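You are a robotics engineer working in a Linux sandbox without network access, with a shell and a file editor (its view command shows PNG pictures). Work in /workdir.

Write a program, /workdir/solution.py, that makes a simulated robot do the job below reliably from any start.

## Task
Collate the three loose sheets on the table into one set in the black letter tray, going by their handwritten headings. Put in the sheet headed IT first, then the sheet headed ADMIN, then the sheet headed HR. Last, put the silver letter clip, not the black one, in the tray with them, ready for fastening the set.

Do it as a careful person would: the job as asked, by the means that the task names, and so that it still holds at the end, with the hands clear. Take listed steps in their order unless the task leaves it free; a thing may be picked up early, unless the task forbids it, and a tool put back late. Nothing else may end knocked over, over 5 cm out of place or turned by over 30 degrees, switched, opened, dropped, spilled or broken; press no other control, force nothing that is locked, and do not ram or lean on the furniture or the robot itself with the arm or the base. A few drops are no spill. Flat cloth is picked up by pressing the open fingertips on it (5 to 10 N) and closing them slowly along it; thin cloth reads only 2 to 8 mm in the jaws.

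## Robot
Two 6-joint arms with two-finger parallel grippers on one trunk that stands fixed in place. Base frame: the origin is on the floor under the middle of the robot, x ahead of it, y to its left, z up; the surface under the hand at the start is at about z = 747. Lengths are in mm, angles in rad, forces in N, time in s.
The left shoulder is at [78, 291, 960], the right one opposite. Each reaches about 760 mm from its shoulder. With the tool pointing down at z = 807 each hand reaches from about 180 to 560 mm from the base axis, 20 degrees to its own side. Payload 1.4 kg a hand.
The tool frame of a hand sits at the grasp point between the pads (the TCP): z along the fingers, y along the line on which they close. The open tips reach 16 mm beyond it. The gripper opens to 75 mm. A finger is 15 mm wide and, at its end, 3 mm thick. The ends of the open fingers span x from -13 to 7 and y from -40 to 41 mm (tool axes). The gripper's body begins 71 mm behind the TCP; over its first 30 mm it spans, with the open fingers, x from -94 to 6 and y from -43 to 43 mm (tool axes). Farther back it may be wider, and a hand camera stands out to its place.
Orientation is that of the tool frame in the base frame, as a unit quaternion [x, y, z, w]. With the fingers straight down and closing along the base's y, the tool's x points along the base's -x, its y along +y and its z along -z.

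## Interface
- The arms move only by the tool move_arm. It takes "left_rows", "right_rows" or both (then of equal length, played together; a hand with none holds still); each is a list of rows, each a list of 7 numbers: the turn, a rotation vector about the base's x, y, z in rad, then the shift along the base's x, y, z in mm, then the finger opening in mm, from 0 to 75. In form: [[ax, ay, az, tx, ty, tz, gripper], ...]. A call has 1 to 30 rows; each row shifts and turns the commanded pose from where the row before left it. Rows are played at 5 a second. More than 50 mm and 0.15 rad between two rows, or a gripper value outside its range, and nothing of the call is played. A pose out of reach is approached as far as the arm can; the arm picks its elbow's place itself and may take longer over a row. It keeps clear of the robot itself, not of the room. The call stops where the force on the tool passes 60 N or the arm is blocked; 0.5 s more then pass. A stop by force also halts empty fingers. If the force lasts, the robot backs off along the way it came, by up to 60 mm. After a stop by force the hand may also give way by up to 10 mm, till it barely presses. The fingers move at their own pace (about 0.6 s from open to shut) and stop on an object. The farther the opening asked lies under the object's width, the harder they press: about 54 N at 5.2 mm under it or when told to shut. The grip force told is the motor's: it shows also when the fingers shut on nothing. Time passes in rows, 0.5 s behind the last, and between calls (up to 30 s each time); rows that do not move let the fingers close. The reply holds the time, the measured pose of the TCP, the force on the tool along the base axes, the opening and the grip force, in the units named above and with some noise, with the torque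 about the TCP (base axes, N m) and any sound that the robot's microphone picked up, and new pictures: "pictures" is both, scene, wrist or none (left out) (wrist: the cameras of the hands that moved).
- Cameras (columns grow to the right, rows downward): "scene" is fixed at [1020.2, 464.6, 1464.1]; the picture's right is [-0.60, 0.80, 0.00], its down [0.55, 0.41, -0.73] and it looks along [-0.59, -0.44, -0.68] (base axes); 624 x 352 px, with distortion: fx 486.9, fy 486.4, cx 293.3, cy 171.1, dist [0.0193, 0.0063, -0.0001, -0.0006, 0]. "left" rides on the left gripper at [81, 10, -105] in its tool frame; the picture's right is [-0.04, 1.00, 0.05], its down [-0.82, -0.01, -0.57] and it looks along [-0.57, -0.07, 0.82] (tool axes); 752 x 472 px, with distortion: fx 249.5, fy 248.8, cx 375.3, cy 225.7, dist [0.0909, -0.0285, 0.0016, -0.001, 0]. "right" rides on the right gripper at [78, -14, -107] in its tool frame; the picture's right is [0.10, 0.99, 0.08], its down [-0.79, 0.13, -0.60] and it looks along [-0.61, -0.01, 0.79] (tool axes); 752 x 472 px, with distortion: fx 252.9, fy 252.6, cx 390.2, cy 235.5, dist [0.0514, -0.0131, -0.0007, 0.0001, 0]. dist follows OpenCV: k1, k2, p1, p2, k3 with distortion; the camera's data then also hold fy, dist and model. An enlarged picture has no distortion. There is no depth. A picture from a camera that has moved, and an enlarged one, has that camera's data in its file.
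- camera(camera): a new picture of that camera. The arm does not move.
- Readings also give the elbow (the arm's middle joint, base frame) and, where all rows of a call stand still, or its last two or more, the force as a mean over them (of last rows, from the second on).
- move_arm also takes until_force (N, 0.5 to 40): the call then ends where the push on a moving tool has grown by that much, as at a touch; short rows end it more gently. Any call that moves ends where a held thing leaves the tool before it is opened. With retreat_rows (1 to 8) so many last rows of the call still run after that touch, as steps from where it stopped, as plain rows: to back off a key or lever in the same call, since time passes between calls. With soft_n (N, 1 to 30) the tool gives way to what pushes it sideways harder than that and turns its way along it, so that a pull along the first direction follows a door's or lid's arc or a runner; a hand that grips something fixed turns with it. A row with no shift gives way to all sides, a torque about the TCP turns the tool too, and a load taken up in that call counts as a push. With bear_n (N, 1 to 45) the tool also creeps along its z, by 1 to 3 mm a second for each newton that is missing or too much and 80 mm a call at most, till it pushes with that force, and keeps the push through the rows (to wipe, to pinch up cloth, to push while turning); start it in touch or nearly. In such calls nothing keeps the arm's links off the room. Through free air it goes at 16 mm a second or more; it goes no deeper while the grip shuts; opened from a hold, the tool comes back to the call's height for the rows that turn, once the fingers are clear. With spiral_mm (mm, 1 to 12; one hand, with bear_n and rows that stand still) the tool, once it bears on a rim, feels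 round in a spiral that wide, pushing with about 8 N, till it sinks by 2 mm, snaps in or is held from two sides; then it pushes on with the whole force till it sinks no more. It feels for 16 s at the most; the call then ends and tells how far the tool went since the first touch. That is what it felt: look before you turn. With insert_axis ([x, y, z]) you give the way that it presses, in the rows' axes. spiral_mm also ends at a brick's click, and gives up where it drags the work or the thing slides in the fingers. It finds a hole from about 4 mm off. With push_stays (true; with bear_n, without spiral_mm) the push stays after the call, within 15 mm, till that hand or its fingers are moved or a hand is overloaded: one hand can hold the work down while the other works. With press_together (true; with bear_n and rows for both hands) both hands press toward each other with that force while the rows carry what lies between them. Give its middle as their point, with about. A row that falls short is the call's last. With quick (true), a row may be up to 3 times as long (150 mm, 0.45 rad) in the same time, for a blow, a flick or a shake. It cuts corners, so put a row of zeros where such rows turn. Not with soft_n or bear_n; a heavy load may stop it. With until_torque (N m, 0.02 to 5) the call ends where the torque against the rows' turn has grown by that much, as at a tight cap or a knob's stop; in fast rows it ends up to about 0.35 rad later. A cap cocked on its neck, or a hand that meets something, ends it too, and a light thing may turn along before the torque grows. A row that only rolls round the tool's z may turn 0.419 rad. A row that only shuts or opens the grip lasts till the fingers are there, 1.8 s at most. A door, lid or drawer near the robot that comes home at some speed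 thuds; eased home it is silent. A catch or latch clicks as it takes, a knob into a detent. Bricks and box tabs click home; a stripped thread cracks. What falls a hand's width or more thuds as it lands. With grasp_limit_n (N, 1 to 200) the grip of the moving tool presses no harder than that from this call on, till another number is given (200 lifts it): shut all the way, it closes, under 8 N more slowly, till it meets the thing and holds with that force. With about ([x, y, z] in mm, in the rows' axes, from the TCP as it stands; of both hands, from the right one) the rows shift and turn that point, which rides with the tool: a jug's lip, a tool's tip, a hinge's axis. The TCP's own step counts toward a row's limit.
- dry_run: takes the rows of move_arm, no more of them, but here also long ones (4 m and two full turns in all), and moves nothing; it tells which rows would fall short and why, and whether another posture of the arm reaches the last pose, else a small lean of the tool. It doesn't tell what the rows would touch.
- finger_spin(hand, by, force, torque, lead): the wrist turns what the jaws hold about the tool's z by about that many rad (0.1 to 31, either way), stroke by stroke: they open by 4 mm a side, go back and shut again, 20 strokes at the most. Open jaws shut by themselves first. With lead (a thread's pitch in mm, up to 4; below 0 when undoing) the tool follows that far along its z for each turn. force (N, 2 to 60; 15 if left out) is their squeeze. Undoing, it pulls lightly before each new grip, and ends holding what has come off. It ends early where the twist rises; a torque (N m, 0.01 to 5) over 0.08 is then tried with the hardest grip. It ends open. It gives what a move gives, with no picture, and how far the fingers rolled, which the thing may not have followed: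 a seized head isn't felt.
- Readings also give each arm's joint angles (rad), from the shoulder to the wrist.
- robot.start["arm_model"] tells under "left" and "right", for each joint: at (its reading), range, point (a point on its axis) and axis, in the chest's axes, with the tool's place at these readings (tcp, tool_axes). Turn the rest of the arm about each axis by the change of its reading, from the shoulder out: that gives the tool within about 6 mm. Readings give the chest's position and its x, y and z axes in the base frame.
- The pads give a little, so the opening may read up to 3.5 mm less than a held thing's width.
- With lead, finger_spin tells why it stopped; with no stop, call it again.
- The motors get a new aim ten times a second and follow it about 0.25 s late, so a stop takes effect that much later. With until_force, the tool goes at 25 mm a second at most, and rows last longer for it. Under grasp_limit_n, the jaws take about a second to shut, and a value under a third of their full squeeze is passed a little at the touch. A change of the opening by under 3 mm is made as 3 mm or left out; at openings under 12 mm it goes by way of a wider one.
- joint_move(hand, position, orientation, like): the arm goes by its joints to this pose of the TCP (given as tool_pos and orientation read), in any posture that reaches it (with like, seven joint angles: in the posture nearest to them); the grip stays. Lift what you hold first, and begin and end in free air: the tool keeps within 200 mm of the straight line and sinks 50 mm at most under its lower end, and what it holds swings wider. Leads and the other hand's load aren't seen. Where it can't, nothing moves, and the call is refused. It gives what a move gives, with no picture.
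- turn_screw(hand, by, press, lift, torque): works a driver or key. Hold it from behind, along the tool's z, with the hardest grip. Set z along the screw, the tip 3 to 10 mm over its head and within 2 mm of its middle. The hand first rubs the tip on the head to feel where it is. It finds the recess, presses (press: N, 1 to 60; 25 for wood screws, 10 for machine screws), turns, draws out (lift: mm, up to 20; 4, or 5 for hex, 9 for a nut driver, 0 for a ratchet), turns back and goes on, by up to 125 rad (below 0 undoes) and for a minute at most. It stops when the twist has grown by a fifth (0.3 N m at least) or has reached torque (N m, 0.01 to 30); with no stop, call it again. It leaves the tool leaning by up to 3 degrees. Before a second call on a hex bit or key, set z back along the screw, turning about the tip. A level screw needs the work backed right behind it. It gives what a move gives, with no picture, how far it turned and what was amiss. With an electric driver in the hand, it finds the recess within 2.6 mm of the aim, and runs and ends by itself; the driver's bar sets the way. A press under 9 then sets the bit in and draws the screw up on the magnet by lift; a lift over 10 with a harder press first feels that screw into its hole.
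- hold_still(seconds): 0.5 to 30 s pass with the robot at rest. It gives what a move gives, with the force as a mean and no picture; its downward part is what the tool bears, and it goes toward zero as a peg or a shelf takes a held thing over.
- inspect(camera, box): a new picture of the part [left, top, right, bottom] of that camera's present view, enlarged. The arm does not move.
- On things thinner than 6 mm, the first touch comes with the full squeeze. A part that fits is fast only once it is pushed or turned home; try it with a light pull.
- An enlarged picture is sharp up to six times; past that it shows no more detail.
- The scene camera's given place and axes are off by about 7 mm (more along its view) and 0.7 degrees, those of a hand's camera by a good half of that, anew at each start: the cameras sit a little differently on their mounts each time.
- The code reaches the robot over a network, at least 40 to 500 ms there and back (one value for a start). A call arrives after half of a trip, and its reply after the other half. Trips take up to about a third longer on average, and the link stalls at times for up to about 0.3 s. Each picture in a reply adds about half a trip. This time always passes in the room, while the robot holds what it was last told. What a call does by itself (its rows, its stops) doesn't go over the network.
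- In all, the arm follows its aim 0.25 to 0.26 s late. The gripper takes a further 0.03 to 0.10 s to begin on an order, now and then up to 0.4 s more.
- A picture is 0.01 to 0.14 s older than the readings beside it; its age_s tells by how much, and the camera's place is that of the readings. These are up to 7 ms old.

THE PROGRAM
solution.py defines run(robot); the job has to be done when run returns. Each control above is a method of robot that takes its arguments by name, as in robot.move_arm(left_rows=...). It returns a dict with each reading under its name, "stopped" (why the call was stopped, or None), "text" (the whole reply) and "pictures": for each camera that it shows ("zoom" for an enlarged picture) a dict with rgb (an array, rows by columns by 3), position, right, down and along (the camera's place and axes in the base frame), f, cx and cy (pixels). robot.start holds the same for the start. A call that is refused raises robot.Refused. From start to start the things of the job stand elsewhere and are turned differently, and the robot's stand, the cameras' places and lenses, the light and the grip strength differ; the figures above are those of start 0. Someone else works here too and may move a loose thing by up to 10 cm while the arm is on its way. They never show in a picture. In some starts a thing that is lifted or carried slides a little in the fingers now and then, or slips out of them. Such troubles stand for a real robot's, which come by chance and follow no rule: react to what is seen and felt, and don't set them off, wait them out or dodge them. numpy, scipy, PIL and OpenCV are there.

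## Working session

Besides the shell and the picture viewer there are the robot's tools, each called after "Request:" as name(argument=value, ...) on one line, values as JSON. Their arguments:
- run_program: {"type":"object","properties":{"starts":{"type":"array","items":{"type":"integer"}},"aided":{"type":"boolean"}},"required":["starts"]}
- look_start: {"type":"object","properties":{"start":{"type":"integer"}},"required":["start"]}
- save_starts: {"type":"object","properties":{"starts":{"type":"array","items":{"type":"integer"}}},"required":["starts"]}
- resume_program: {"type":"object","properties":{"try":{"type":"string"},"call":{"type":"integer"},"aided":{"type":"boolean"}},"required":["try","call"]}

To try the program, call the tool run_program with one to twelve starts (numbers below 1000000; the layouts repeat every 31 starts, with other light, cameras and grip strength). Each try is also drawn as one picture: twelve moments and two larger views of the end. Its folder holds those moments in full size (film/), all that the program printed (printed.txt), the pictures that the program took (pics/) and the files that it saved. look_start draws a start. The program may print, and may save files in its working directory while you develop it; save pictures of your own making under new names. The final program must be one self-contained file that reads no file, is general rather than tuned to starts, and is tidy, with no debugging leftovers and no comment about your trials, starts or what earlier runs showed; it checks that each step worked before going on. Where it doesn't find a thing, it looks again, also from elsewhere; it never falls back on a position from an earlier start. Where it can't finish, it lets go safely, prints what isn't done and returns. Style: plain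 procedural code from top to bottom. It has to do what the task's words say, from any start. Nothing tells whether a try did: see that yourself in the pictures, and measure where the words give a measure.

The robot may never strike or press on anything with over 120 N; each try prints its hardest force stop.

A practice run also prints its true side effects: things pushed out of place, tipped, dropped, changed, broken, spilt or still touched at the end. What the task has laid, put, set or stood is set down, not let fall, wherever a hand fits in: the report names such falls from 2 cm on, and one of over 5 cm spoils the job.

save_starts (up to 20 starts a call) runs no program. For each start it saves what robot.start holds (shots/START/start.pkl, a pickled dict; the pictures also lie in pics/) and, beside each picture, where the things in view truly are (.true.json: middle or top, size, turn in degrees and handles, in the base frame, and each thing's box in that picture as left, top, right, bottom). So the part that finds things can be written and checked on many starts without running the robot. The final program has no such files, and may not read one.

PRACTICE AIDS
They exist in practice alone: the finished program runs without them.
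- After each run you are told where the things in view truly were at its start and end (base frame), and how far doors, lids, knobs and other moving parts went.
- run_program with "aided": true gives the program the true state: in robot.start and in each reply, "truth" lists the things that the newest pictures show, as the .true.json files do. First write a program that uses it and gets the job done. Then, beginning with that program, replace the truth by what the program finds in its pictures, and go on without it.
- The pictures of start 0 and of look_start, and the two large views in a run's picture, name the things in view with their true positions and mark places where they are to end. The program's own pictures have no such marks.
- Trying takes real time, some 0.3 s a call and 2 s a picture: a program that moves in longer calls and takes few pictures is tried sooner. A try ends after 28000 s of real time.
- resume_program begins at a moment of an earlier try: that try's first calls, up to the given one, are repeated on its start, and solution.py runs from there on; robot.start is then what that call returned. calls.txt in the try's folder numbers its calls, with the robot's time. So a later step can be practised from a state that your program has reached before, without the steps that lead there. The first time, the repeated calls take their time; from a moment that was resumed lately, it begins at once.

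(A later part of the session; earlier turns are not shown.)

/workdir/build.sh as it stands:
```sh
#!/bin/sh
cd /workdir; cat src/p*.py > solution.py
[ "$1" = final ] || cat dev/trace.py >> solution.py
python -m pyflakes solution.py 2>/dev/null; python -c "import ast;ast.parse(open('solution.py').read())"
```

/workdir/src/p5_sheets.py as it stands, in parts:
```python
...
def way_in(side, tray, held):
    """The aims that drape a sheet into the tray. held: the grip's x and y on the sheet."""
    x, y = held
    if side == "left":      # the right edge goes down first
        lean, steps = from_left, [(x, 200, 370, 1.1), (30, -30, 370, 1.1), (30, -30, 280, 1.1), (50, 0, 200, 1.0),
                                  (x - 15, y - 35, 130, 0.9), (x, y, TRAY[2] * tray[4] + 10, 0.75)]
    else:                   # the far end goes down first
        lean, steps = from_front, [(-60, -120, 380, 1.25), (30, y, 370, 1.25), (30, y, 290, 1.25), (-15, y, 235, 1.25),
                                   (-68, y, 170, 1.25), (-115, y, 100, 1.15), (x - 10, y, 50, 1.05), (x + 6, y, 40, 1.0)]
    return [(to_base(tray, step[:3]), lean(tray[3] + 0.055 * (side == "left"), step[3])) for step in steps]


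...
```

```bash
cd /workdir && export OMP_NUM_THREADS=1 && cat dev/t_edge.py && cat dev/trace.py dev/trace_lay.py && for r in 044 045 046 047; do python dev/t_edge.py $r; done
```

```text
import glob,re,sys,numpy as np
rows=[]
for r in sys.argv[1:]:
    for f in sorted(glob.glob(f'runs/{r}_*/log.txt')):
        L=open(f).read().split('\n')
        T=[(i,l.split()[2],[np.array(eval(m)) for m in re.findall(r'\[\[.*?\]\]',l)],eval(l.split()[3]),float(l.split()[4])) for i,l in enumerate(L) if l.startswith('## TRUE')]
        for k,(i,tag,S,tp,ty) in enumerate(T):
            if tag!='take_at_edge' or len(S)<3 or L[i+1].startswith('Setback'): continue
            nxt=next((t for t in T[k+1:] if t[1]=='file_sheet'),None); prv=T[k-1]
            if not nxt or len(nxt[2])<3 or len(prv[2])<3: continue
            j=int(np.argmin([s[:2,0].mean() for s in S]))
            def tcp(l): return np.array(list(map(float,re.search(r'-> \[(.*?)\]',l)[1].split())))
            def sh(key): return np.array(list(map(float,re.search(r'\((.*?)\)',next(l for l in L[i::-1] if key in l))[1].split('|')[1].split())))
            def own(p,tp,ty): a=np.radians(ty); return (p-tp)@np.array([[np.cos(a),np.sin(a),0],[-np.sin(a),np.cos(a),0],[0,0,1]]).T
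            p=own(tcp(next(l for l in L[i::-1] if 'take_at_edge/grip' in l))+sh(' take_at_edge r v'),tp,ty)
            e=next(l for l in L[i::-1] if ' take_at_edge r v' in l); m=re.search(r'sheet\((.*?) (.*?)\)',e); es=own(np.array(eval(m[1])),tp,ty)
            N=[own(tcp(l)+sh(' rehearse r v'),nxt[3],nxt[4]) for l in L[i:nxt[0]] if 'file_sheet/nudge r' in l]
            rows.append((f[5:-8],j,'over',int(-S[j][:2,0].mean()-279),'sheeterr',int(es[0]-S[j][:,0].mean()),'inset',int(p[0]-S[j][:2,0].mean()),'h',int(p[2]),'rel',*[np.int32(n[[0,2]]).tolist() for n in N],'end',nxt[2][j][:2].tolist()))
if __name__=='__main__':
    for r in rows: print(*r)


# ---- dev trace
import sys, time, pickle, traceback, functools
np.set_printoptions(precision=1, suppress=True, linewidth=220)
_S = dict(calls=0, views=[], world=None, t0=None)
def _i(a): return str(np.round(a).astype(int).tolist()).replace(' ', '')
def _e(e): return '(%.1f %.1f %.1f|%d %d %d)' % (*np.degrees(e[:3]), *np.round(e[3:]))
def _p(t): p = t['pose']; return '%s(%.0f,%.0f,%.0f %.1f%s)' % (t['kind'], *p[:3], np.degrees(p[3]), ' s%.3f' % p[4] if t['kind'] == 'tray' else '')
class _Robot:
    def __init__(s, r): s.r = r
    def __getattr__(s, n):
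        f = getattr(s.r, n)
        if n in ('start', 'Refused'): return f
        def g(**k):
            r = f(**k); _S['calls'] += 1
            who = '/'.join(x.name for x in traceback.extract_stack()[:-1] if x.name in _NAMES and x.name not in ('play', 'run', 'attempt'))[-46:]
            if n == 'move_arm':
                h = 'left' if 'left_rows' in k else 'right'; R = np.array(k[h + '_rows'])
                print('  ', _S['calls'], who, h[0], _i(R[:, 3:6].sum(0)), '->', np.array(r[h + '_tool_pos']), 'F', _i(r[h + '_force']), 'w', r[h + '_width'], (r['stopped'] or ''), 'SHORT ' + ' '.join(l for l in r['text'].splitlines() if 'short' in l or 'reach' in l) + str(r[h + '_joint angles']) if 'short' in r['text'] or 'reach' in r['text'] else '')
            if n == 'dry_run': print('  ', _S['calls'], who, r['text'][:200])
            return r
        return g
def _truth(tag):
    if 'truth' not in _S['robot'].start: return
    T = _S['robot'].camera(camera='scene')['truth']; t = [t for t in T if t['name'] in ('letter tray', 'tray')]
    if t: _S["T"] = np.array([*t[0].get('centre', t[0].get('top'))[:2], _S['T'][2] if 'T' in _S else [x for x in t if x['name'] == 'letter tray'][0]['foot_top_z'][0], np.radians(t[0]['yaw'] + 90), 1])
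    if 'T' in _S: print('## TRUE', tag, _i(_S['T'][:3]), round(np.degrees(_S['T'][3])), *[_i(to_own(_S['T'], d['own_corners'])) + str(d['lies_open']) for d in T if d['name'] == 'document'], *[(d['centre'], d['yaw'] + 90) for d in T if d['name'] == 'letter clip' and d['centre'][0] < 900])
def _wrap(name, after):
    if name not in globals(): return
    f = globals()[name]
    def g(*a, **k):
        r = f(*a, **k); after(r, *a); return r
    globals()[name] = g
_NAMES = {k for k, v in globals().items() if callable(v) and k[0] != '_'}
def _keep(v, tag, things):
    _S['views'].append(1); n = len(_S['views'])
    pickle.dump(dict(tag=tag, call=_S['calls'], picture=v['picture'], tcp=v['tcp'], error=v['error'], things=things, world=_S['world']), open('view%03d.pkl' % n, 'wb')); return 'v%d' % n
def _sight(vs, hand, world, *loose):
    _S['world'] = world; who = [x.name for x in traceback.extract_stack() if x.name in _NAMES][-1]
    if loose and not isinstance(loose[0], dict): loose = world['sheets'][hand['side']]; who += ':over'
    print('##', _S['calls'], who, hand['side'][0], *[_keep(v, who, landmarks(world)) for v in vs], _e(vs[1]['error']), ' '.join('%d/%d' % (100 * shown(vs[:1], t), 100 * shown(vs[1:], t)) for t in landmarks(world)), *map(_p, loose))
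_wrap('sight', _sight); _wrap('look_over', _sight)
def _world(w, vs):
    _S['world'] = w; L = landmarks(w) if w else []
    print('##', _S['calls'], 'world', *[_keep(v, 'world', L) + _e(v['error']) for v in vs], *[_p(t) + '%.2f' % shown(vs, t) for t in L])
_wrap('read_world', _world)
_follow = follow
def follow(v, w, t):
    a = t['pose'].copy(); b = shown([v], t); _follow(v, w, t)
    if abs(a - t['pose']).max() > 5: print('## MOVED', _keep(v, 'follow', landmarks(w)), _p(t), 'by', _i(to_own(a, t['pose'][:3])[:2]), '%.2f>%.2f' % (b, shown([v], t)))
_wrap('find_clips', lambda r, v, *a: _S.update(last=_keep(v, 'clip', r)))
for _n in ('find_clip', 'clip_near'): _wrap(_n, lambda t, h, *a, n=_n: print('## clips', n, _S['last'], _p(t), 'fit%.2f shine%.2f' % (t['fit'], t['shine']), 'hand', _i(to_own(t['pose'], place_of(h) + attitude_of(h).apply([-3, 0, 14])))))
_wrap('heading_scores', lambda r, v, pose, *a: print('## heading', _keep(v, 'head', [dict(kind='sheet', pose=pose)]), *['%.2f' % x for x in r.values()]))
for _n in ('survey', 'draw_clip_nearer', 'stroke', 'scoop', 'take_at_edge', 'take_clip', 'file_sheet', 'add_clip'):
    _wrap(_n, lambda r, *a, n=_n: (print('##', _S['calls'], n, 'done cpu', round(time.process_time())), _truth(n)))
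_ptb = put_tray_back
def put_tray_back(h, w):
    c = _S['calls']; _ptb(h, w)
    if _S['calls'] > c: print('## put_tray_back done'); _truth('put_tray_back')
_run = run
def run(robot):
    out = sys.stdout; sys.stdout = open('log.txt', 'w', buffering=1); _S['robot'] = _Robot(robot)
    try: _run(_S['robot'])
    except Exception: traceback.print_exc(file=sys.stdout); print(traceback.format_exc()[-300:], file=out)
_play = play
def play(hand, rows, opening=None):
    r = _play(hand, rows, opening); N = [x.name for x in traceback.extract_stack() if x.name in _NAMES]
    if hand['side'] == 'right' and 'file_sheet' in N and N[N.index('file_sheet'):][-2:][0] in ('move', 'nudge') and not {'take_at_edge', 'rehearse', 'find_headed', 'stand_aside', 'look_over'} & set(N) and 'T' in _S and abs(to_own(_S['T'], place_of(hand))[1]) < 60:
        T = _S['robot'].camera(camera='scene')['truth']
        print('LAY', _i(to_own(_S['T'], place_of(hand))), round(hand['width']), *[_i(to_own(_S['T'], d['own_corners'] + [d['centre']])[:, [0, 2]]) for d in T if d['name'] == 'document' and abs(to_own(_S['T'], d['centre'])[1]) < 80][-1:])
    return r
044_start1025 1 over 51 sheeterr 4 inset 26 h 13 rel [-117, 33] [-153, 62] end [[-138, 111, 22], [-145, -97, 4]]
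044_start1025 2 over 78 sheeterr 7 inset 31 h 4 rel [-111, 35] [-150, 64] end [[-138, 105, 20], [-140, -104, 12]]
044_start337 1 over 76 sheeterr 25 inset 48 h 7 rel [-117, 37] [-156, 65] end [[-171, 101, 12], [-169, -108, 22]]
044_start337 2 over 61 sheeterr 5 inset 32 h 7 rel [-118, 35] [-157, 61] end [[-147, 101, 8], [-153, -109, 13]]
044_start367 1 over 65 sheeterr 8 inset 30 h 11 rel [-122, 38] [-160, 69] end [[-181, 96, 18], [-163, -108, 50]]
044_start367 2 over 61 sheeterr 0 inset 25 h 9 rel [-118, 39] [-156, 69] end [[-147, 107, 9], [-149, -102, 26]]
044_start77 1 over -33 sheeterr -1 inset 27 h 16 rel [-110, 46] [-152, 74] end [[-130, 101, 6], [-140, -108, 6]]
044_start77 2 over 39 sheeterr 5 inset 29 h 16 rel [-119, 46] [-160, 72] end [[-141, 105, 6], [-147, -105, 8]]
045_start1019 1 over 54 sheeterr 4 inset 26 h 11 rel [-124, 39] [-162, 67] end [[-150, 111, 6], [-152, -99, 5]]
045_start1019 2 over 63 sheeterr -2 inset 21 h 11 rel [-124, 36] [-160, 66] end [[-138, 102, 6], [-141, -109, 7]]
045_start128 1 over 67 sheeterr 0 inset 23 h 10 rel [-115, 36] [-153, 67] end [[-159, 96, 35], [-159, -106, 41]]
045_start128 2 over 65 sheeterr 7 inset 31 h 8 rel [-112, 38] [-152, 65] end [[-148, 104, 19], [-149, -104, 25]]
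045_start150 1 over 77 sheeterr -31 inset -8 h 12 rel [-125, 38] [-161, 70] end [[-133, 100, 6], [-135, -108, 19]]
045_start150 2 over 59 sheeterr -2 inset 21 h 12 rel [-124, 39] [-163, 69] end [[-149, 104, 6], [-153, -105, 14]]
045_start28 1 over 71 sheeterr -4 inset 18 h 10 rel [-125, 39] [-164, 68] end [[-137, 100, 7], [-142, -109, 5]]
045_start28 2 over 51 sheeterr -2 inset 20 h 10 rel [-125, 38] [-164, 68] end [[-143, 100, 7], [-143, -110, 7]]
045_start355 1 over 72 sheeterr -15 inset 6 h 7 rel [-127, 35] [-165, 66] end [[-140, 110, 7], [-143, -100, 7]]
045_start355 2 over 61 sheeterr -7 inset 16 h 8 rel [-127, 36] [-166, 66] end [[-144, 106, 8], [-144, -103, 9]]
045_start367 1 over 73 sheeterr -2 inset 19 h 14 rel [-124, 39] [-162, 68] end [[-155, 105, 6], [-160, -105, 4]]
045_start367 2 over 64 sheeterr -2 inset 21 h 12 rel [-123, 37] [-161, 69] end [[-149, 105, 6], [-150, -104, 7]]
045_start66 1 over 74 sheeterr 4 inset 27 h 10 rel [-119, 35] [-156, 69] end [[-151, 101, 6], [-156, -108, 5]]
045_start66 2 over 63 sheeterr 3 inset 25 h 8 rel [-119, 36] [-156, 67] end [[-151, 103, 6], [-149, -107, 7]]
045_start77 1 over -119 sheeterr 3 inset 24 h 17 rel [-121, 45] [-162, 72] end [[-142, 95, 6], [-144, -115, 6]]
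045_start77 2 over 54 sheeterr 6 inset 28 h 17 rel [-119, 45] [-162, 70] end [[-140, 104, 6], [-146, -106, 8]]
046_start1023 1 over 73 sheeterr 2 inset 24 h 14 rel [-121, 41] [-160, 70] end [[-152, 104, 6], [-155, -105, 21]]
046_start1023 2 over 63 sheeterr 1 inset 25 h 10 rel [-123, 40] [-163, 70] end [[-148, 105, 6], [-152, -104, 16]]
046_start128 1 over 73 sheeterr 1 inset 24 h 10 rel [-118, 35] [-155, 69] end [[-159, 100, 23], [-160, -108, 16]]
046_start128 2 over 62 sheeterr 5 inset 26 h 9 rel [-115, 37] [-155, 66] end [[-151, 106, 16], [-152, -104, 16]]
046_start337 1 over 73 sheeterr 21 inset 44 h 9 rel [-119, 36] [-158, 62] end [[-174, 98, 13], [-169, -111, 21]]
046_start337 2 over 58 sheeterr 5 inset 29 h 9 rel [-120, 34] [-157, 66] end [[-150, 100, 9], [-152, -111, 14]]
046_start354 1 over 73 sheeterr 5 inset 27 h 10 rel [-121, 39] [-161, 66] end [[-152, 102, 6], [-155, -106, 17]]
046_start354 2 over 64 sheeterr 3 inset 26 h 11 rel [-123, 39] [-163, 66] end [[-152, 102, 39], [-154, -97, 45]]
046_start68 1 over 72 sheeterr 0 inset 23 h 14 rel [-117, 40] [-154, 70] end [[-155, 101, 7], [-154, -110, 5]]
046_start68 2 over 59 sheeterr 1 inset 26 h 14 rel [-116, 41] [-155, 70] end [[-152, 103, 6], [-151, -107, 7]]
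046_start74 1 over 54 sheeterr 0 inset 22 h 11 rel [-122, 34] [-161, 64] end [[-156, 102, 20], [-160, -106, 16]]
046_start74 2 over 82 sheeterr 1 inset 24 h 6 rel [-125, 35] [-165, 65] end [[-145, 103, 18], [-147, -106, 23]]
047_start128 1 over 71 sheeterr 2 inset 23 h 8 rel [-117, 35] [-155, 65] end [[-158, 101, 30], [-159, -105, 32]]
047_start128 2 over 64 sheeterr 3 inset 27 h 7 rel [-117, 35] [-155, 66] end [[-146, 107, 15], [-145, -102, 17]]
047_start354 1 over 75 sheeterr 5 inset 27 h 10 rel [-119, 39] [-161, 65] end [[-149, 102, 5], [-153, -107, 5]]
047_start354 2 over 65 sheeterr 1 inset 25 h 11 rel [-122, 38] [-161, 66] end [[-145, 104, 6], [-144, -106, 8]]
```

```bash
cd /workdir && for s in 047_start128 046_start128 046_start74 046_start337 044_start367 047_start354; do echo $s; grep -E "take_at_edge r v|rehearse r v|TRUE take_at_edge|take_at_edge/grip" runs/$s/log.txt | cut -c1-330; done
```

```text
047_start128
## 60 rehearse r v24 v25 (-1.6 1.4 -1.5|8 -1 -10) 97/57 81/46 60/25 32/19
## 114 take_at_edge r v34 v35 (1.4 2.5 0.4|0 -5 -3) 96/25 55/19 58/38 54/29 sheet(531,-214,760 61.8)
   119 file_sheet/take_at_edge/grip r [0,0,0] -> [ 477.9 -301.4  766.6] F [0,0,-2] w 29.6  
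   122 file_sheet/take_at_edge/grip r [0,0,0] -> [ 469.5 -317.2  771.3] F [1,0,0] w 1.6  
## TRUE take_at_edge [485,110,760] 47 [[-148,106,5],[-154,-104,6],[143,-110,4],[146,98,20]]1.0 [[-377,-188,17],[-324,-390,19],[-39,-318,0],[-91,-115,4]]1.0 [[-81,-214,0],[-32,-418,2],[257,-348,3],[208,-144,4]]1.0 ([571.0, 375.0, 768.0], -26.0)
## 152 rehearse r v42 v43 (-1.6 1.4 -1.5|8 0 -10) 79/50 81/49 73/32
## 200 take_at_edge r v52 v53 (0.6 3.0 -1.0|10 13 -1) 79/0 59/32 72/62 sheet(547,-210,760 44.9)
   205 file_sheet/take_at_edge/grip r [0,0,0] -> [ 455.5 -302.2  763.3] F [-1,0,-2] w 30.0  
   208 file_sheet/take_at_edge/grip r [0,0,0] -> [ 447.9 -310.6  768.8] F [2,-1,1] w 1.6  
## TRUE take_at_edge [485,109,760] 47 [[-143,106,6],[-149,-103,6],[148,-111,4],[152,98,19]]1.0 [[-158,101,30],[-159,-105,32],[131,-107,5],[131,102,17]]1.0 [[-339,-153,5],[-347,-361,5],[-50,-373,3],[-43,-163,4]]1.0 ([571.0, 375.0, 768.0], -26.0)
046_start128
## 60 rehearse r v24 v25 (-1.6 1.4 -1.5|8 -1 -9) 97/63 77/46 60/26 32/12
## 114 take_at_edge r v34 v35 (1.4 2.4 0.4|2 -3 -3) 97/25 56/22 58/39 52/31 sheet(529,-215,760 61.6)
   119 file_sheet/take_at_edge/grip r [0,0,0] -> [ 473.5 -304.7  767.3] F [-1,2,-1] w 29.6  
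   122 file_sheet/take_at_edge/grip r [0,0,0] -> [ 469.3 -322.3  773. ] F [0,0,0] w 1.6  
## TRUE take_at_edge [485,110,760] 47 [[-148,107,5],[-151,-103,6],[146,-108,4],[149,100,18]]1.0 [[-378,-188,17],[-326,-391,19],[-40,-319,0],[-93,-116,4]]1.0 [[-81,-214,0],[-32,-418,2],[257,-348,3],[208,-144,4]]1.0 ([571.0, 375.0, 768.0], -26.0)
## 145 rehearse r v42 v43 (-1.6 1.5 -1.5|8 0 -9) 80/47 78/46 73/32
## 194 take_at_edge r v52 v53 (1.0 2.2 -0.6|7 10 -3) 79/0 55/29 73/50 sheet(549,-211,760 45.0)
   199 file_sheet/take_at_edge/grip r [0,0,0] -> [ 458.4 -299.8  766.1] F [-1,0,-2] w 30.0  
   202 file_sheet/take_at_edge/grip r [0,0,0] -> [ 453.3 -308.3  772. ] F [1,1,0] w 1.6  
## TRUE take_at_edge [485,109,760] 47 [[-136,115,5],[-146,-95,6],[150,-110,4],[161,101,6]]1.0 [[-159,100,23],[-160,-108,16],[136,-106,4],[134,103,12]]1.0 [[-336,-153,13],[-347,-362,10],[-60,-386,4],[-42,-176,4]]1.0 ([571.0, 375.0, 768.0], -26.0)
046_start74
## 59 rehearse r v24 v25 (-3.2 0.9 0.1|10 -9 -12) 93/72 76/29 49/15 19/5
## 132 take_at_edge r v38 v39 (0.8 1.6 1.7|9 -5 0) 93/51 50/16 42/44 54/43 sheet(516,-232,751 67.9)
   136 file_sheet/take_at_edge/grip r [0,0,0] -> [ 461.6 -336.6  750.4] F [2,-3,-3] w 29.9  
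   143 file_sheet/take_at_edge/grip r [0,0,0] -> [ 460.3 -341.4  764.4] F [-2,3,2] w 1.4  
## TRUE take_at_edge [464,99,753] 45 [[-158,90,7],[-150,-120,7],[146,-110,5],[138,100,15]]1.0 [[-371,-224,0],[-296,-417,24],[-23,-310,1],[-101,-115,6]]1.0 [[-78,-214,1],[-26,-418,2],[262,-344,4],[209,-141,4]]1.0 ([442.0, 461.0, 761.0], 196.0)
## 180 rehearse r v50 v51 (-3.1 0.6 0.2|10 -11 -13) 86/78 76/35 57/10
## 228 take_at_edge r v60 v61 (0.8 2.4 0.7|15 5 0) 88/15 52/20 73/65 sheet(530,-238,751 43.9)
   232 file_sheet/take_at_edge/grip r [0,0,0] -> [ 432.2 -321.2  753.9] F [0,0,-2] w 30.2  
   235 file_sheet/take_at_edge/grip r [0,0,0] -> [ 424.2 -328.   759.6] F [1,0,0] w 1.4  
## TRUE take_at_edge [465,106,753] 48 [[-144,109,7],[-127,-101,7],[169,-78,5],[152,130,16]]1.0 [[-156,102,20],[-160,-106,16],[137,-112,6],[140,97,7]]1.0 [[-353,-160,-1],[-369,-367,1],[-74,-392,4],[-58,-182,4]]1.0 ([442.0, 461.0, 761.0], 196.0)
046_start337
## 59 rehearse r v24 v25 (-2.2 -1.6 -0.2|-6 16 5) 70/91 75/36 45/13 19/13
## 113 take_at_edge r v34 v35 (-1.2 -1.7 0.6|-6 15 1) 72/40 53/29 59/33 13/45 sheet(558,-155,757 61.8)
   118 file_sheet/take_at_edge/grip r [0,0,0] -> [ 505.3 -274.5  758.6] F [3,-1,-3] w 30.1  
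   122 file_sheet/take_at_edge/grip r [0,0,0] -> [ 504.9 -279.2  765.1] F [1,0,0] w 1.4  
## TRUE take_at_edge [484,138,757] 52 [[-150,97,6],[-141,-113,7],[155,-101,4],[146,107,18]]1.0 [[-370,-173,17],[-334,-379,15],[-43,-327,1],[-80,-120,4]]1.0 [[-80,-213,1],[-30,-417,2],[258,-347,3],[209,-143,4]]1.0 ([481.0, 433.0, 765.0], 84.0)
## 149 rehearse r v45 v46 (-2.1 -1.6 -0.2|-6 15 6) 44/84 75/36 61/9
## 200 take_at_edge r v55 v56 (-1.4 -0.5 0.3|-2 17 6) 44/11 54/29 27/62 sheet(592,-182,757 49.9)
   205 file_sheet/take_at_edge/grip r [0,0,0] -> [ 516.3 -288.   751.1] F [2,-2,-3] w 30.2  
   208 file_sheet/take_at_edge/grip r [0,0,0] -> [ 514.2 -293.3  760.9] F [1,0,0] w 1.4  
## TRUE take_at_edge [492,124,757] 53 [[-128,100,6],[-127,-109,5],[170,-109,4],[168,100,18]]1.0 [[-174,98,13],[-169,-111,21],[125,-108,5],[123,101,8]]1.0 [[-331,-158,3],[-344,-367,4],[-49,-386,3],[-35,-176,4]]1.0 ([481.0, 433.0, 765.0], 84.0)
044_start367
## 66 rehearse r v27 v28 (-2.7 0.9 -0.4|8 0 -11) 65/65 55/36 49/24 27/20
## 121 take_at_edge r v37 v38 (0.6 0.1 -0.1|-3 -8 -5) 65/28 47/16 61/49 36/22 sheet(546,-172,756 60.5)
   129 file_sheet/take_at_edge/grip r [0,0,0] -> [ 489.1 -271.4  769.9] F [0,0,0] w 1.5  
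## TRUE take_at_edge [487,135,753] 49 [[-149,114,6],[-148,-95,6],[149,-93,4],[147,116,11]]1.0 [[-367,-185,30],[-321,-389,24],[-35,-324,0],[-82,-119,4]]1.0 [[-80,-214,0],[-31,-417,2],[258,-347,3],[208,-144,4]]1.0 ([544.0, 487.0, 761.0], 215.0)
## 154 rehearse r v47 v48 (-2.5 0.9 -0.4|9 -1 -12) 66/52 55/40 75/30
## 209 take_at_edge r v57 v58 (-0.1 0.6 -0.6|4 9 -4) 67/2 47/30 41/52 sheet(560,-185,756 47.0)
   216 file_sheet/take_at_edge/grip r [0,0,0] -> [ 473.5 -283.3  766.9] F [1,-1,-1] w 1.6  
## TRUE take_at_edge [487,135,753] 49 [[-146,113,6],[-142,-97,6],[155,-92,4],[151,118,11]]1.0 [[-181,96,18],[-163,-108,50],[118,-111,4],[115,100,8]]1.0 [[-337,-161,17],[-344,-371,9],[-48,-379,3],[-42,-170,4]]1.0 ([544.0, 487.0, 761.0], 215.0)
047_start354
## 65 rehearse r v24 v25 (-3.1 0.7 0.9|-2 -1 -6) 99/73 93/80 55/12 45/24
## 114 take_at_edge r v34 v35 (1.3 -0.3 0.2|-1 10 6) 98/35 71/16 82/43 41/50 sheet(536,-181,757 58.0)
   119 file_sheet/take_at_edge/grip r [0,0,0] -> [ 479.2 -280.2  752. ] F [1,-2,-3] w 30.3  
   122 file_sheet/take_at_edge/grip r [0,0,0] -> [ 469.6 -295.5  758.3] F [0,2,0] w 1.5  
## TRUE take_at_edge [504,134,754] 46 [[-151,109,6],[-155,-101,6],[142,-106,4],[146,104,9]]1.0 [[-374,-176,5],[-334,-381,2],[-48,-332,4],[-83,-124,0]]1.0 [[-80,-214,0],[-31,-417,2],[258,-347,3],[208,-144,4]]1.0 ([536.0, 541.0, 762.0], 254.0)
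## 152 rehearse r v42 v43 (-3.4 0.7 0.9|-2 -1 -6) 93/77 93/53 93/27
## 198 take_at_edge r v52 v53 (0.7 1.0 0.1|1 16 8) 92/10 71/26 58/70 sheet(552,-183,757 44.2)
   203 file_sheet/take_at_edge/grip r [0,0,0] -> [ 470.2 -275.2  751.4] F [0,0,-2] w 29.8  
   206 file_sheet/take_at_edge/grip r [0,0,0] -> [ 462.1 -285.1  757.6] F [2,1,1] w 1.5  
## TRUE take_at_edge [504,134,754] 46 [[-147,108,5],[-151,-101,5],[146,-107,4],[149,103,8]]1.0 [[-149,102,5],[-153,-107,5],[144,-113,5],[148,97,8]]1.0 [[-342,-154,-1],[-346,-362,0],[-52,-371,3],[-46,-161,4]]1.0 ([536.0, 541.0, 762.0], 254.0)
```

```bash
cd /workdir; grep -h " world " runs/047_start128/log.txt runs/046_start337/log.txt runs/046_start74/log.txt runs/044_start367/log.txt runs/047_start354/log.txt | cut -c1-250; ls runs/047_start128 runs/047_start128/film | head -100 | tr '\n' ' '
```

```text
## 5 world v1(0.1 -0.4 -0.1|-3 -3 -1) v2(0.9 2.1 0.6|0 -3 -3) v3(-0.6 2.0 -0.7|2 5 -3) tray(489,111,760 46.7 s1.028)0.98 table(264,-61,760 46.6)0.82 sheet(272,273,760 30.8)0.81 sheet(752,-16,760 60.8)0.52 sheet(696,-60,760 69.3)0.61
## 6 world v1(0.1 -0.2 0.9|3 3 0) v2(1.7 0.2 -5.1|2 -8 -6) v3(-0.2 -0.5 1.7|-3 5 1) tray(480,144,757 51.6 s1.112)0.77 table(362,-115,757 51.5)0.93 sheet(255,287,757 35.7)0.77 sheet(758,41,757 65.7)0.53 sheet(706,-8,757 73.7)0.45
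## 5 world v1(-0.2 -0.5 0.1|1 -1 3) v2(2.2 4.5 -0.1|0 -4 0) v3(-1.2 2.0 1.2|0 5 -3) tray(463,93,751 45.6 s1.157)0.91 table(240,-77,751 45.6)0.84 sheet(256,262,751 29.8)0.65 sheet(671,-78,751 68.9)0.49 sheet(726,-38,751 59.8)0.58
## 6 world v1(0.0 -0.0 0.1|2 0 1) v2(-2.4 -2.7 -0.4|-1 -5 -1) v3(0.2 1.2 0.6|0 5 -4)
## 11 world v4(0.2 -0.1 0.1|1 -1 1) v5(-3.4 -2.1 -0.5|2 -7 -1) v6(-0.7 0.9 -0.2|-3 7 -4) tray(486,134,756 48.3 s1.051)0.90 table(323,-93,756 48.3)0.63 sheet(267,289,756 32.3)0.64 sheet(754,15,756 62.5)0.51 sheet(700,-28,756 69.9)0.56
## 5 world v1(0.0 -0.1 -0.3|0 -1 0) v2(-1.3 -0.3 1.9|-2 -5 -8) v3(1.6 2.4 2.1|2 5 3) tray(501,138,757 45.7 s0.992)1.00 table(327,-80,757 45.6)0.95 sheet(288,304,757 29.7)0.88 sheet(762,8,757 59.8)0.59 sheet(707,-36,757 67.5)0.54
runs/047_start128: calls.txt film film.png log.txt pics printed.txt solution.py view001.pkl view002.pkl view003.pkl view004.pkl view005.pkl view006.pkl view007.pkl view008.pkl view009.pkl view010.pkl view011.pkl view012.pkl view013.pkl view014.pkl view015.pkl view016.pkl view017.pkl view018.pkl view019.pkl view020.pkl view021.pkl view022.pkl view023.pkl view024.pkl view025.pkl view026.pkl view027.pkl view028.pkl view029.pkl view030.pkl view031.pkl view032.pkl view033.pkl view034.pkl view035.pkl view036.pkl view037.pkl view038.pkl view039.pkl view040.pkl view041.pkl view042.pkl view043.pkl view044.pkl view045.pkl view046.pkl view047.pkl view048.pkl view049.pkl view050.pkl view051.pkl view052.pkl view053.pkl view054.pkl view055.pkl view056.pkl view057.pkl view058.pkl view059.pkl view060.pkl view061.pkl view062.pkl view063.pkl view064.pkl view065.pkl view066.pkl view067.pkl view068.pkl view069.pkl view070.pkl view071.pkl view072.pkl view073.pkl view074.pkl view075.pkl view076.pkl view077.pkl view078.pkl view079.pkl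 view080.pkl view081.pkl view082.pkl view083.pkl view084.pkl view085.pkl view086.pkl view087.pkl view088.pkl view089.pkl  runs/047_start128/film: 00_0s.png 
```

```bash
cd /workdir && cp -r src bak/src_047 && sed -i 's/(x - 10, y, 50, 1.05), (x + 6, y, 40, 1.0)\]/(x - 6, y, 50, 1.05), (x + 16, y, 40, 1.0)]/' src/p5_sheets.py && grep -n "x + 16" src/p5_sheets.py && ./build.sh && cat dev/trace_lay.py >> solution.py
```

```text
142:                                   (-68, y, 170, 1.25), (-115, y, 100, 1.15), (x - 6, y, 50, 1.05), (x + 16, y, 40, 1.0)]
```

Request:
run_program(starts=[128,354,367,150,355,1023], aided=true)

```text
start 128: the program ran to its end; ended at 477 s after 294 calls; force stops 0; side effects: none; picture: runs/048_start128/film.png
truly, at the start (base frame, mm): document middle [268.0, 273.0, 761.0], its own corners [[87.0, 287.0, 762.0], [194.0, 107.0, 762.0], [450.0, 259.0, 760.0], [342.0, 439.0, 766.0]], 100% lying open; tray top [485.0, 110.0, 764.0], turned -43.0 degrees; document middle [694.0, -61.0, 761.0], its own corners [[543.0, -162.0, 762.0], [739.0, -237.0, 760.0], [845.0, 40.0, 761.0], [649.0, 115.0, 764.0]], 100% lying open; document middle [751.0, -17.0, 760.0], its own corners [[586.0, -95.0, 760.0], [769.0, -198.0, 762.0], [915.0, 61.0, 763.0], [732.0, 164.0, 764.0]], 100% lying open; letter clip middle [571.0, 375.0, 768.0], turned -116.0 degrees; letter tray middle [485.0, 110.0, 791.0], turned -43.0 degrees; silver clip jaw middle [565.0, 378.0, 773.0], turned to -0.0 degrees (shut 0.0, open 30.0)
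truly, at the end (base frame, mm): document middle [493.0, 122.0, 765.0], its own corners [[314.0, 90.0, 765.0], [463.0, -58.0, 764.0], [672.0, 154.0, 764.0], [521.0, 299.0, 780.0]], 100% lying open; tray top [489.0, 112.0, 764.0], turned -42.0 degrees; document middle [485.0, 105.0, 765.0], its own corners [[308.0, 64.0, 766.0], [465.0, -75.0, 764.0], [663.0, 146.0, 764.0], [506.0, 285.0, 775.0]], 100% lying open; document middle [496.0, 116.0, 766.0], its own corners [[318.0, 77.0, 766.0], [474.0, -65.0, 767.0], [673.0, 155.0, 767.0], [518.0, 295.0, 779.0]], 100% lying open; letter clip middle [456.0, 104.0, 773.0], turned -154.0 degrees; silver clip jaw middle [453.0, 110.0, 778.0], turned to -0.0 degrees (shut 0.0, open 30.0); letter tray middle [489.0, 112.0, 791.0], turned -42.0 degrees
truly, parts that move: silver clip jaw turns from 0 (shut) to 30 (open) degrees: -0 at the start, -0 to -0 on the way, -0 at the end; punch lever turns from 0 (shut) to 30 (open) degrees: -0 at the start, -0 to -0 on the way, -0 at the end; clear key slides from 0 (shut) to 2 (open) mm: -0 at the start, -0 to -0 on the way, -0 at the end; one key slides from 0 (shut) to 2 (open) mm: -0 at the start, -0 to -0 on the way, -0 at the end

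start 354: the program ran to its end; ended at 453 s after 281 calls; force stops 0; side effects: none; picture: runs/048_start354/film.png
truly, at the start (base frame, mm): document middle [290.0, 302.0, 754.0], its own corners [[109.0, 319.0, 756.0], [213.0, 137.0, 756.0], [471.0, 284.0, 754.0], [367.0, 466.0, 760.0]], 100% lying open; tray top [504.0, 134.0, 758.0], turned -44.0 degrees; document middle [711.0, -40.0, 755.0], its own corners [[557.0, -137.0, 755.0], [751.0, -218.0, 754.0], [866.0, 56.0, 755.0], [672.0, 137.0, 754.0]], 100% lying open; document middle [767.0, 3.0, 754.0], its own corners [[602.0, -72.0, 754.0], [783.0, -178.0, 756.0], [933.0, 79.0, 757.0], [752.0, 184.0, 758.0]], 100% lying open; letter clip middle [536.0, 541.0, 762.0], turned 164.0 degrees; letter tray middle [504.0, 134.0, 784.0], turned -44.0 degrees
truly, at the end (base frame, mm): document middle [513.0, 136.0, 758.0], its own corners [[335.0, 100.0, 759.0], [489.0, -44.0, 758.0], [692.0, 173.0, 758.0], [538.0, 316.0, 760.0]], 100% lying open; tray top [509.0, 139.0, 758.0], turned -43.0 degrees; document middle [512.0, 136.0, 759.0], its own corners [[333.0, 103.0, 760.0], [483.0, -44.0, 758.0], [691.0, 169.0, 758.0], [541.0, 315.0, 760.0]], 100% lying open; document middle [515.0, 140.0, 759.0], its own corners [[337.0, 103.0, 760.0], [490.0, -41.0, 760.0], [693.0, 176.0, 761.0], [540.0, 320.0, 763.0]], 100% lying open; letter clip middle [475.0, 131.0, 766.0], turned 120.0 degrees; silver clip jaw middle [481.0, 134.0, 771.0], turned to -0.0 degrees (shut 0.0, open 30.0); letter tray middle [509.0, 139.0, 784.0], turned -43.0 degrees
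truly, parts that move: silver clip jaw turns from 0 (shut) to 30 (open) degrees: -0 at the start, -0 to -0 on the way, -0 at the end; punch pins slides from 0 (shut) to 8 (open) mm: -0 at the start, -0 to -0 on the way, -0 at the end; punch lever turns from 0 (shut) to 30 (open) degrees: -0 at the start, -0 to -0 on the way, -0 at the end; clear key slides from 0 (shut) to 2 (open) mm: -0 at the start, -0 to -0 on the way, -0 at the end; one key slides from 0 (shut) to 2 (open) mm: -0 at the start, -0 to -0 on the way, -0 at the end; zero key slides from 0 (shut) to 2 (open) mm: -0 at the start, -0 to -0 on the way, -0 at the end; four key slides from 0 (shut) to 2 (open) mm: -0 at the start, -0 to -0 on the way, -0 at the end

start 367: the program ran to its end; ended at 550 s after 299 calls; force stops 0; side effects: none; picture: runs/048_start367/film.png
truly, at the start (base frame, mm): document middle [264.0, 290.0, 753.0], its own corners [[82.0, 298.0, 755.0], [197.0, 121.0, 755.0], [446.0, 283.0, 753.0], [332.0, 459.0, 759.0]], 100% lying open; tray top [487.0, 135.0, 757.0], turned -41.0 degrees; document middle [704.0, -27.0, 754.0], its own corners [[555.0, -132.0, 754.0], [753.0, -202.0, 753.0], [852.0, 77.0, 754.0], [655.0, 147.0, 757.0]], 100% lying open; document middle [757.0, 18.0, 753.0], its own corners [[596.0, -66.0, 753.0], [782.0, -162.0, 755.0], [918.0, 102.0, 756.0], [732.0, 198.0, 757.0]], 100% lying open; letter clip middle [544.0, 487.0, 761.0], turned 125.0 degrees; letter tray middle [487.0, 135.0, 785.0], turned -41.0 degrees; silver clip jaw middle [550.0, 491.0, 766.0], turned to -0.0 degrees (shut 0.0, open 30.0)
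truly, at the end (base frame, mm): document middle [493.0, 148.0, 757.0], its own corners [[316.0, 106.0, 758.0], [474.0, -33.0, 757.0], [670.0, 191.0, 757.0], [512.0, 329.0, 761.0]], 100% lying open; tray top [487.0, 135.0, 757.0], turned -41.0 degrees; document middle [479.0, 123.0, 757.0], its own corners [[302.0, 81.0, 759.0], [460.0, -58.0, 757.0], [656.0, 166.0, 757.0], [498.0, 304.0, 760.0]], 100% lying open; document middle [496.0, 143.0, 758.0], its own corners [[319.0, 100.0, 759.0], [477.0, -38.0, 760.0], [672.0, 186.0, 760.0], [514.0, 323.0, 764.0]], 100% lying open; letter clip middle [435.0, 114.0, 765.0], turned 80.0 degrees; silver clip jaw middle [442.0, 112.0, 770.0], turned to -0.0 degrees (shut 0.0, open 30.0); letter tray middle [487.0, 135.0, 785.0], turned -41.0 degrees
truly, parts that move: silver clip jaw turns from 0 (shut) to 30 (open) degrees: -0 at the start, -0 to -0 on the way, -0 at the end; punch lever turns from 0 (shut) to 30 (open) degrees: -0 at the start, -0 to -0 on the way, -0 at the end; clear key slides from 0 (shut) to 2 (open) mm: -0 at the start, -0 to -0 on the way, -0 at the end; one key slides from 0 (shut) to 2 (open) mm: -0 at the start, -0 to -0 on the way, -0 at the end; zero key slides from 0 (shut) to 2 (open) mm: -0 at the start, -0 to -0 on the way, -0 at the end

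start 150: the program ran to its end; ended at 515 s after 281 calls; force stops 0; side effects: none; picture: runs/048_start150/film.png
truly, at the start (base frame, mm): document middle [264.0, 290.0, 753.0], its own corners [[83.0, 298.0, 755.0], [197.0, 121.0, 755.0], [446.0, 282.0, 753.0], [332.0, 458.0, 759.0]], 100% lying open; tray top [487.0, 135.0, 757.0], turned -41.0 degrees; document middle [704.0, -28.0, 754.0], its own corners [[555.0, -132.0, 754.0], [753.0, -203.0, 753.0], [852.0, 77.0, 754.0], [655.0, 147.0, 757.0]], 100% lying open; document middle [757.0, 18.0, 753.0], its own corners [[596.0, -66.0, 753.0], [782.0, -162.0, 755.0], [918.0, 102.0, 756.0], [732.0, 198.0, 757.0]], 100% lying open; letter clip middle [544.0, 486.0, 761.0], turned 125.0 degrees; letter tray middle [487.0, 135.0, 785.0], turned -41.0 degrees; silver clip jaw middle [550.0, 490.0, 766.0], turned to -0.0 degrees (shut 0.0, open 30.0)
truly, at the end (base frame, mm): document middle [497.0, 139.0, 757.0], its own corners [[321.0, 94.0, 758.0], [481.0, -42.0, 758.0], [673.0, 185.0, 757.0], [513.0, 320.0, 761.0]], 100% lying open; tray top [487.0, 135.0, 757.0], turned -41.0 degrees; document middle [490.0, 127.0, 758.0], its own corners [[313.0, 86.0, 759.0], [469.0, -53.0, 757.0], [667.0, 169.0, 757.0], [510.0, 308.0, 760.0]], 100% lying open; document middle [493.0, 135.0, 759.0], its own corners [[316.0, 92.0, 759.0], [474.0, -46.0, 760.0], [669.0, 178.0, 759.0], [511.0, 316.0, 764.0]], 100% lying open; letter clip middle [442.0, 116.0, 765.0], turned 82.0 degrees; silver clip jaw middle [449.0, 115.0, 770.0], turned to -0.0 degrees (shut 0.0, open 30.0); letter tray middle [487.0, 135.0, 785.0], turned -41.0 degrees
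truly, parts that move: silver clip jaw turns from 0 (shut) to 30 (open) degrees: -0 at the start, -0 to -0 on the way, -0 at the end; punch lever turns from 0 (shut) to 30 (open) degrees: -0 at the start, -0 to -0 on the way, -0 at the end; clear key slides from 0 (shut) to 2 (open) mm: -0 at the start, -0 to -0 on the way, -0 at the end; one key slides from 0 (shut) to 2 (open) mm: -0 at the start, -0 to -0 on the way, -0 at the end; zero key slides from 0 (shut) to 2 (open) mm: -0 at the start, -0 to -0 on the way, -0 at the end

start 355: the program ran to its end; ended at 470 s after 289 calls; force stops 0; side effects: none; picture: runs/048_start355/film.png
truly, at the start (base frame, mm): document middle [297.0, 263.0, 754.0], its own corners [[117.0, 291.0, 755.0], [210.0, 103.0, 756.0], [476.0, 236.0, 758.0], [383.0, 423.0, 759.0]], 100% lying open; tray top [501.0, 84.0, 758.0], turned -48.0 degrees; document middle [693.0, -101.0, 754.0], its own corners [[531.0, -186.0, 755.0], [718.0, -281.0, 753.0], [854.0, -17.0, 754.0], [667.0, 77.0, 767.0]], 100% lying open; document middle [756.0, -62.0, 754.0], its own corners [[587.0, -128.0, 754.0], [761.0, -244.0, 755.0], [926.0, 3.0, 757.0], [751.0, 119.0, 757.0]], 100% lying open; letter clip middle [549.0, 386.0, 761.0], turned -179.0 degrees; letter tray middle [501.0, 84.0, 788.0], turned -48.0 degrees; silver clip jaw middle [549.0, 393.0, 766.0], turned to -0.0 degrees (shut 0.0, open 30.0)
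truly, at the end (base frame, mm): document middle [495.0, 84.0, 758.0], its own corners [[314.0, 64.0, 759.0], [453.0, -93.0, 759.0], [676.0, 103.0, 758.0], [537.0, 260.0, 760.0]], 100% lying open; tray top [501.0, 84.0, 758.0], turned -48.0 degrees; document middle [512.0, 96.0, 758.0], its own corners [[331.0, 82.0, 759.0], [464.0, -80.0, 759.0], [693.0, 109.0, 758.0], [560.0, 271.0, 758.0]], 100% lying open; document middle [512.0, 99.0, 759.0], its own corners [[331.0, 81.0, 759.0], [469.0, -78.0, 762.0], [693.0, 117.0, 761.0], [555.0, 275.0, 763.0]], 100% lying open; letter clip middle [457.0, 77.0, 766.0], turned 141.0 degrees; silver clip jaw middle [462.0, 83.0, 771.0], turned to -0.0 degrees (shut 0.0, open 30.0); letter tray middle [501.0, 84.0, 788.0], turned -48.0 degrees
truly, parts that move: silver clip jaw turns from 0 (shut) to 30 (open) degrees: -0 at the start, -0 to 1 on the way, -0 at the end; punch lever turns from 0 (shut) to 30 (open) degrees: -0 at the start, -0 to -0 on the way, -0 at the end; clear key slides from 0 (shut) to 2 (open) mm: -0 at the start, -0 to -0 on the way, -0 at the end; one key slides from 0 (shut) to 2 (open) mm: -0 at the start, -0 to -0 on the way, -0 at the end; zero key slides from 0 (shut) to 2 (open) mm: -0 at the start, -0 to -0 on the way, -0 at the end

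start 1023: the program ran to its end; ended at 542 s after 333 calls; force stops 0; side effects: none; picture: runs/048_start1023/film.png
truly, at the start (base frame, mm): document middle [304.0, 268.0, 748.0], its own corners [[125.0, 301.0, 749.0], [213.0, 110.0, 750.0], [483.0, 235.0, 747.0], [394.0, 425.0, 753.0]], 100% lying open; tray top [503.0, 83.0, 751.0], turned -49.0 degrees; document middle [695.0, -108.0, 748.0], its own corners [[533.0, -191.0, 749.0], [718.0, -288.0, 747.0], [857.0, -26.0, 748.0], [671.0, 72.0, 747.0]], 100% lying open; document middle [754.0, -70.0, 748.0], its own corners [[582.0, -131.0, 747.0], [754.0, -252.0, 749.0], [925.0, -9.0, 750.0], [754.0, 112.0, 751.0]], 100% lying open; letter clip middle [537.0, 353.0, 755.0], turned 109.0 degrees; letter tray middle [503.0, 83.0, 777.0], turned -49.0 degrees; silver clip jaw middle [544.0, 355.0, 760.0], turned to -0.0 degrees (shut 0.0, open 30.0)
truly, at the end (base frame, mm): document middle [504.0, 84.0, 751.0], its own corners [[323.0, 62.0, 752.0], [464.0, -94.0, 752.0], [684.0, 105.0, 751.0], [544.0, 261.0, 754.0]], 100% lying open; tray top [503.0, 83.0, 751.0], turned -49.0 degrees; document middle [508.0, 86.0, 752.0], its own corners [[327.0, 69.0, 753.0], [463.0, -91.0, 752.0], [689.0, 103.0, 751.0], [552.0, 262.0, 753.0]], 100% lying open; document middle [496.0, 82.0, 753.0], its own corners [[316.0, 63.0, 762.0], [454.0, -94.0, 754.0], [676.0, 102.0, 755.0], [537.0, 259.0, 756.0]], 100% lying open; letter clip middle [459.0, 71.0, 760.0], turned 80.0 degrees; silver clip jaw middle [466.0, 70.0, 765.0], turned to -0.0 degrees (shut 0.0, open 30.0); letter tray middle [503.0, 83.0, 777.0], turned -49.0 degrees
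truly, parts that move: silver clip jaw turns from 0 (shut) to 30 (open) degrees: -0 at the start, -0 to -0 on the way, -0 at the end; punch lever turns from 0 (shut) to 30 (open) degrees: -0 at the start, -0 to -0 on the way, -0 at the end; clear key slides from 0 (shut) to 2 (open) mm: -0 at the start, -0 to -0 on the way, -0 at the end; one key slides from 0 (shut) to 2 (open) mm: -0 at the start, -0 to -0 on the way, -0 at the end; zero key slides from 0 (shut) to 2 (open) mm: -0 at the start, -0 to -0 on the way, -0 at the end
```

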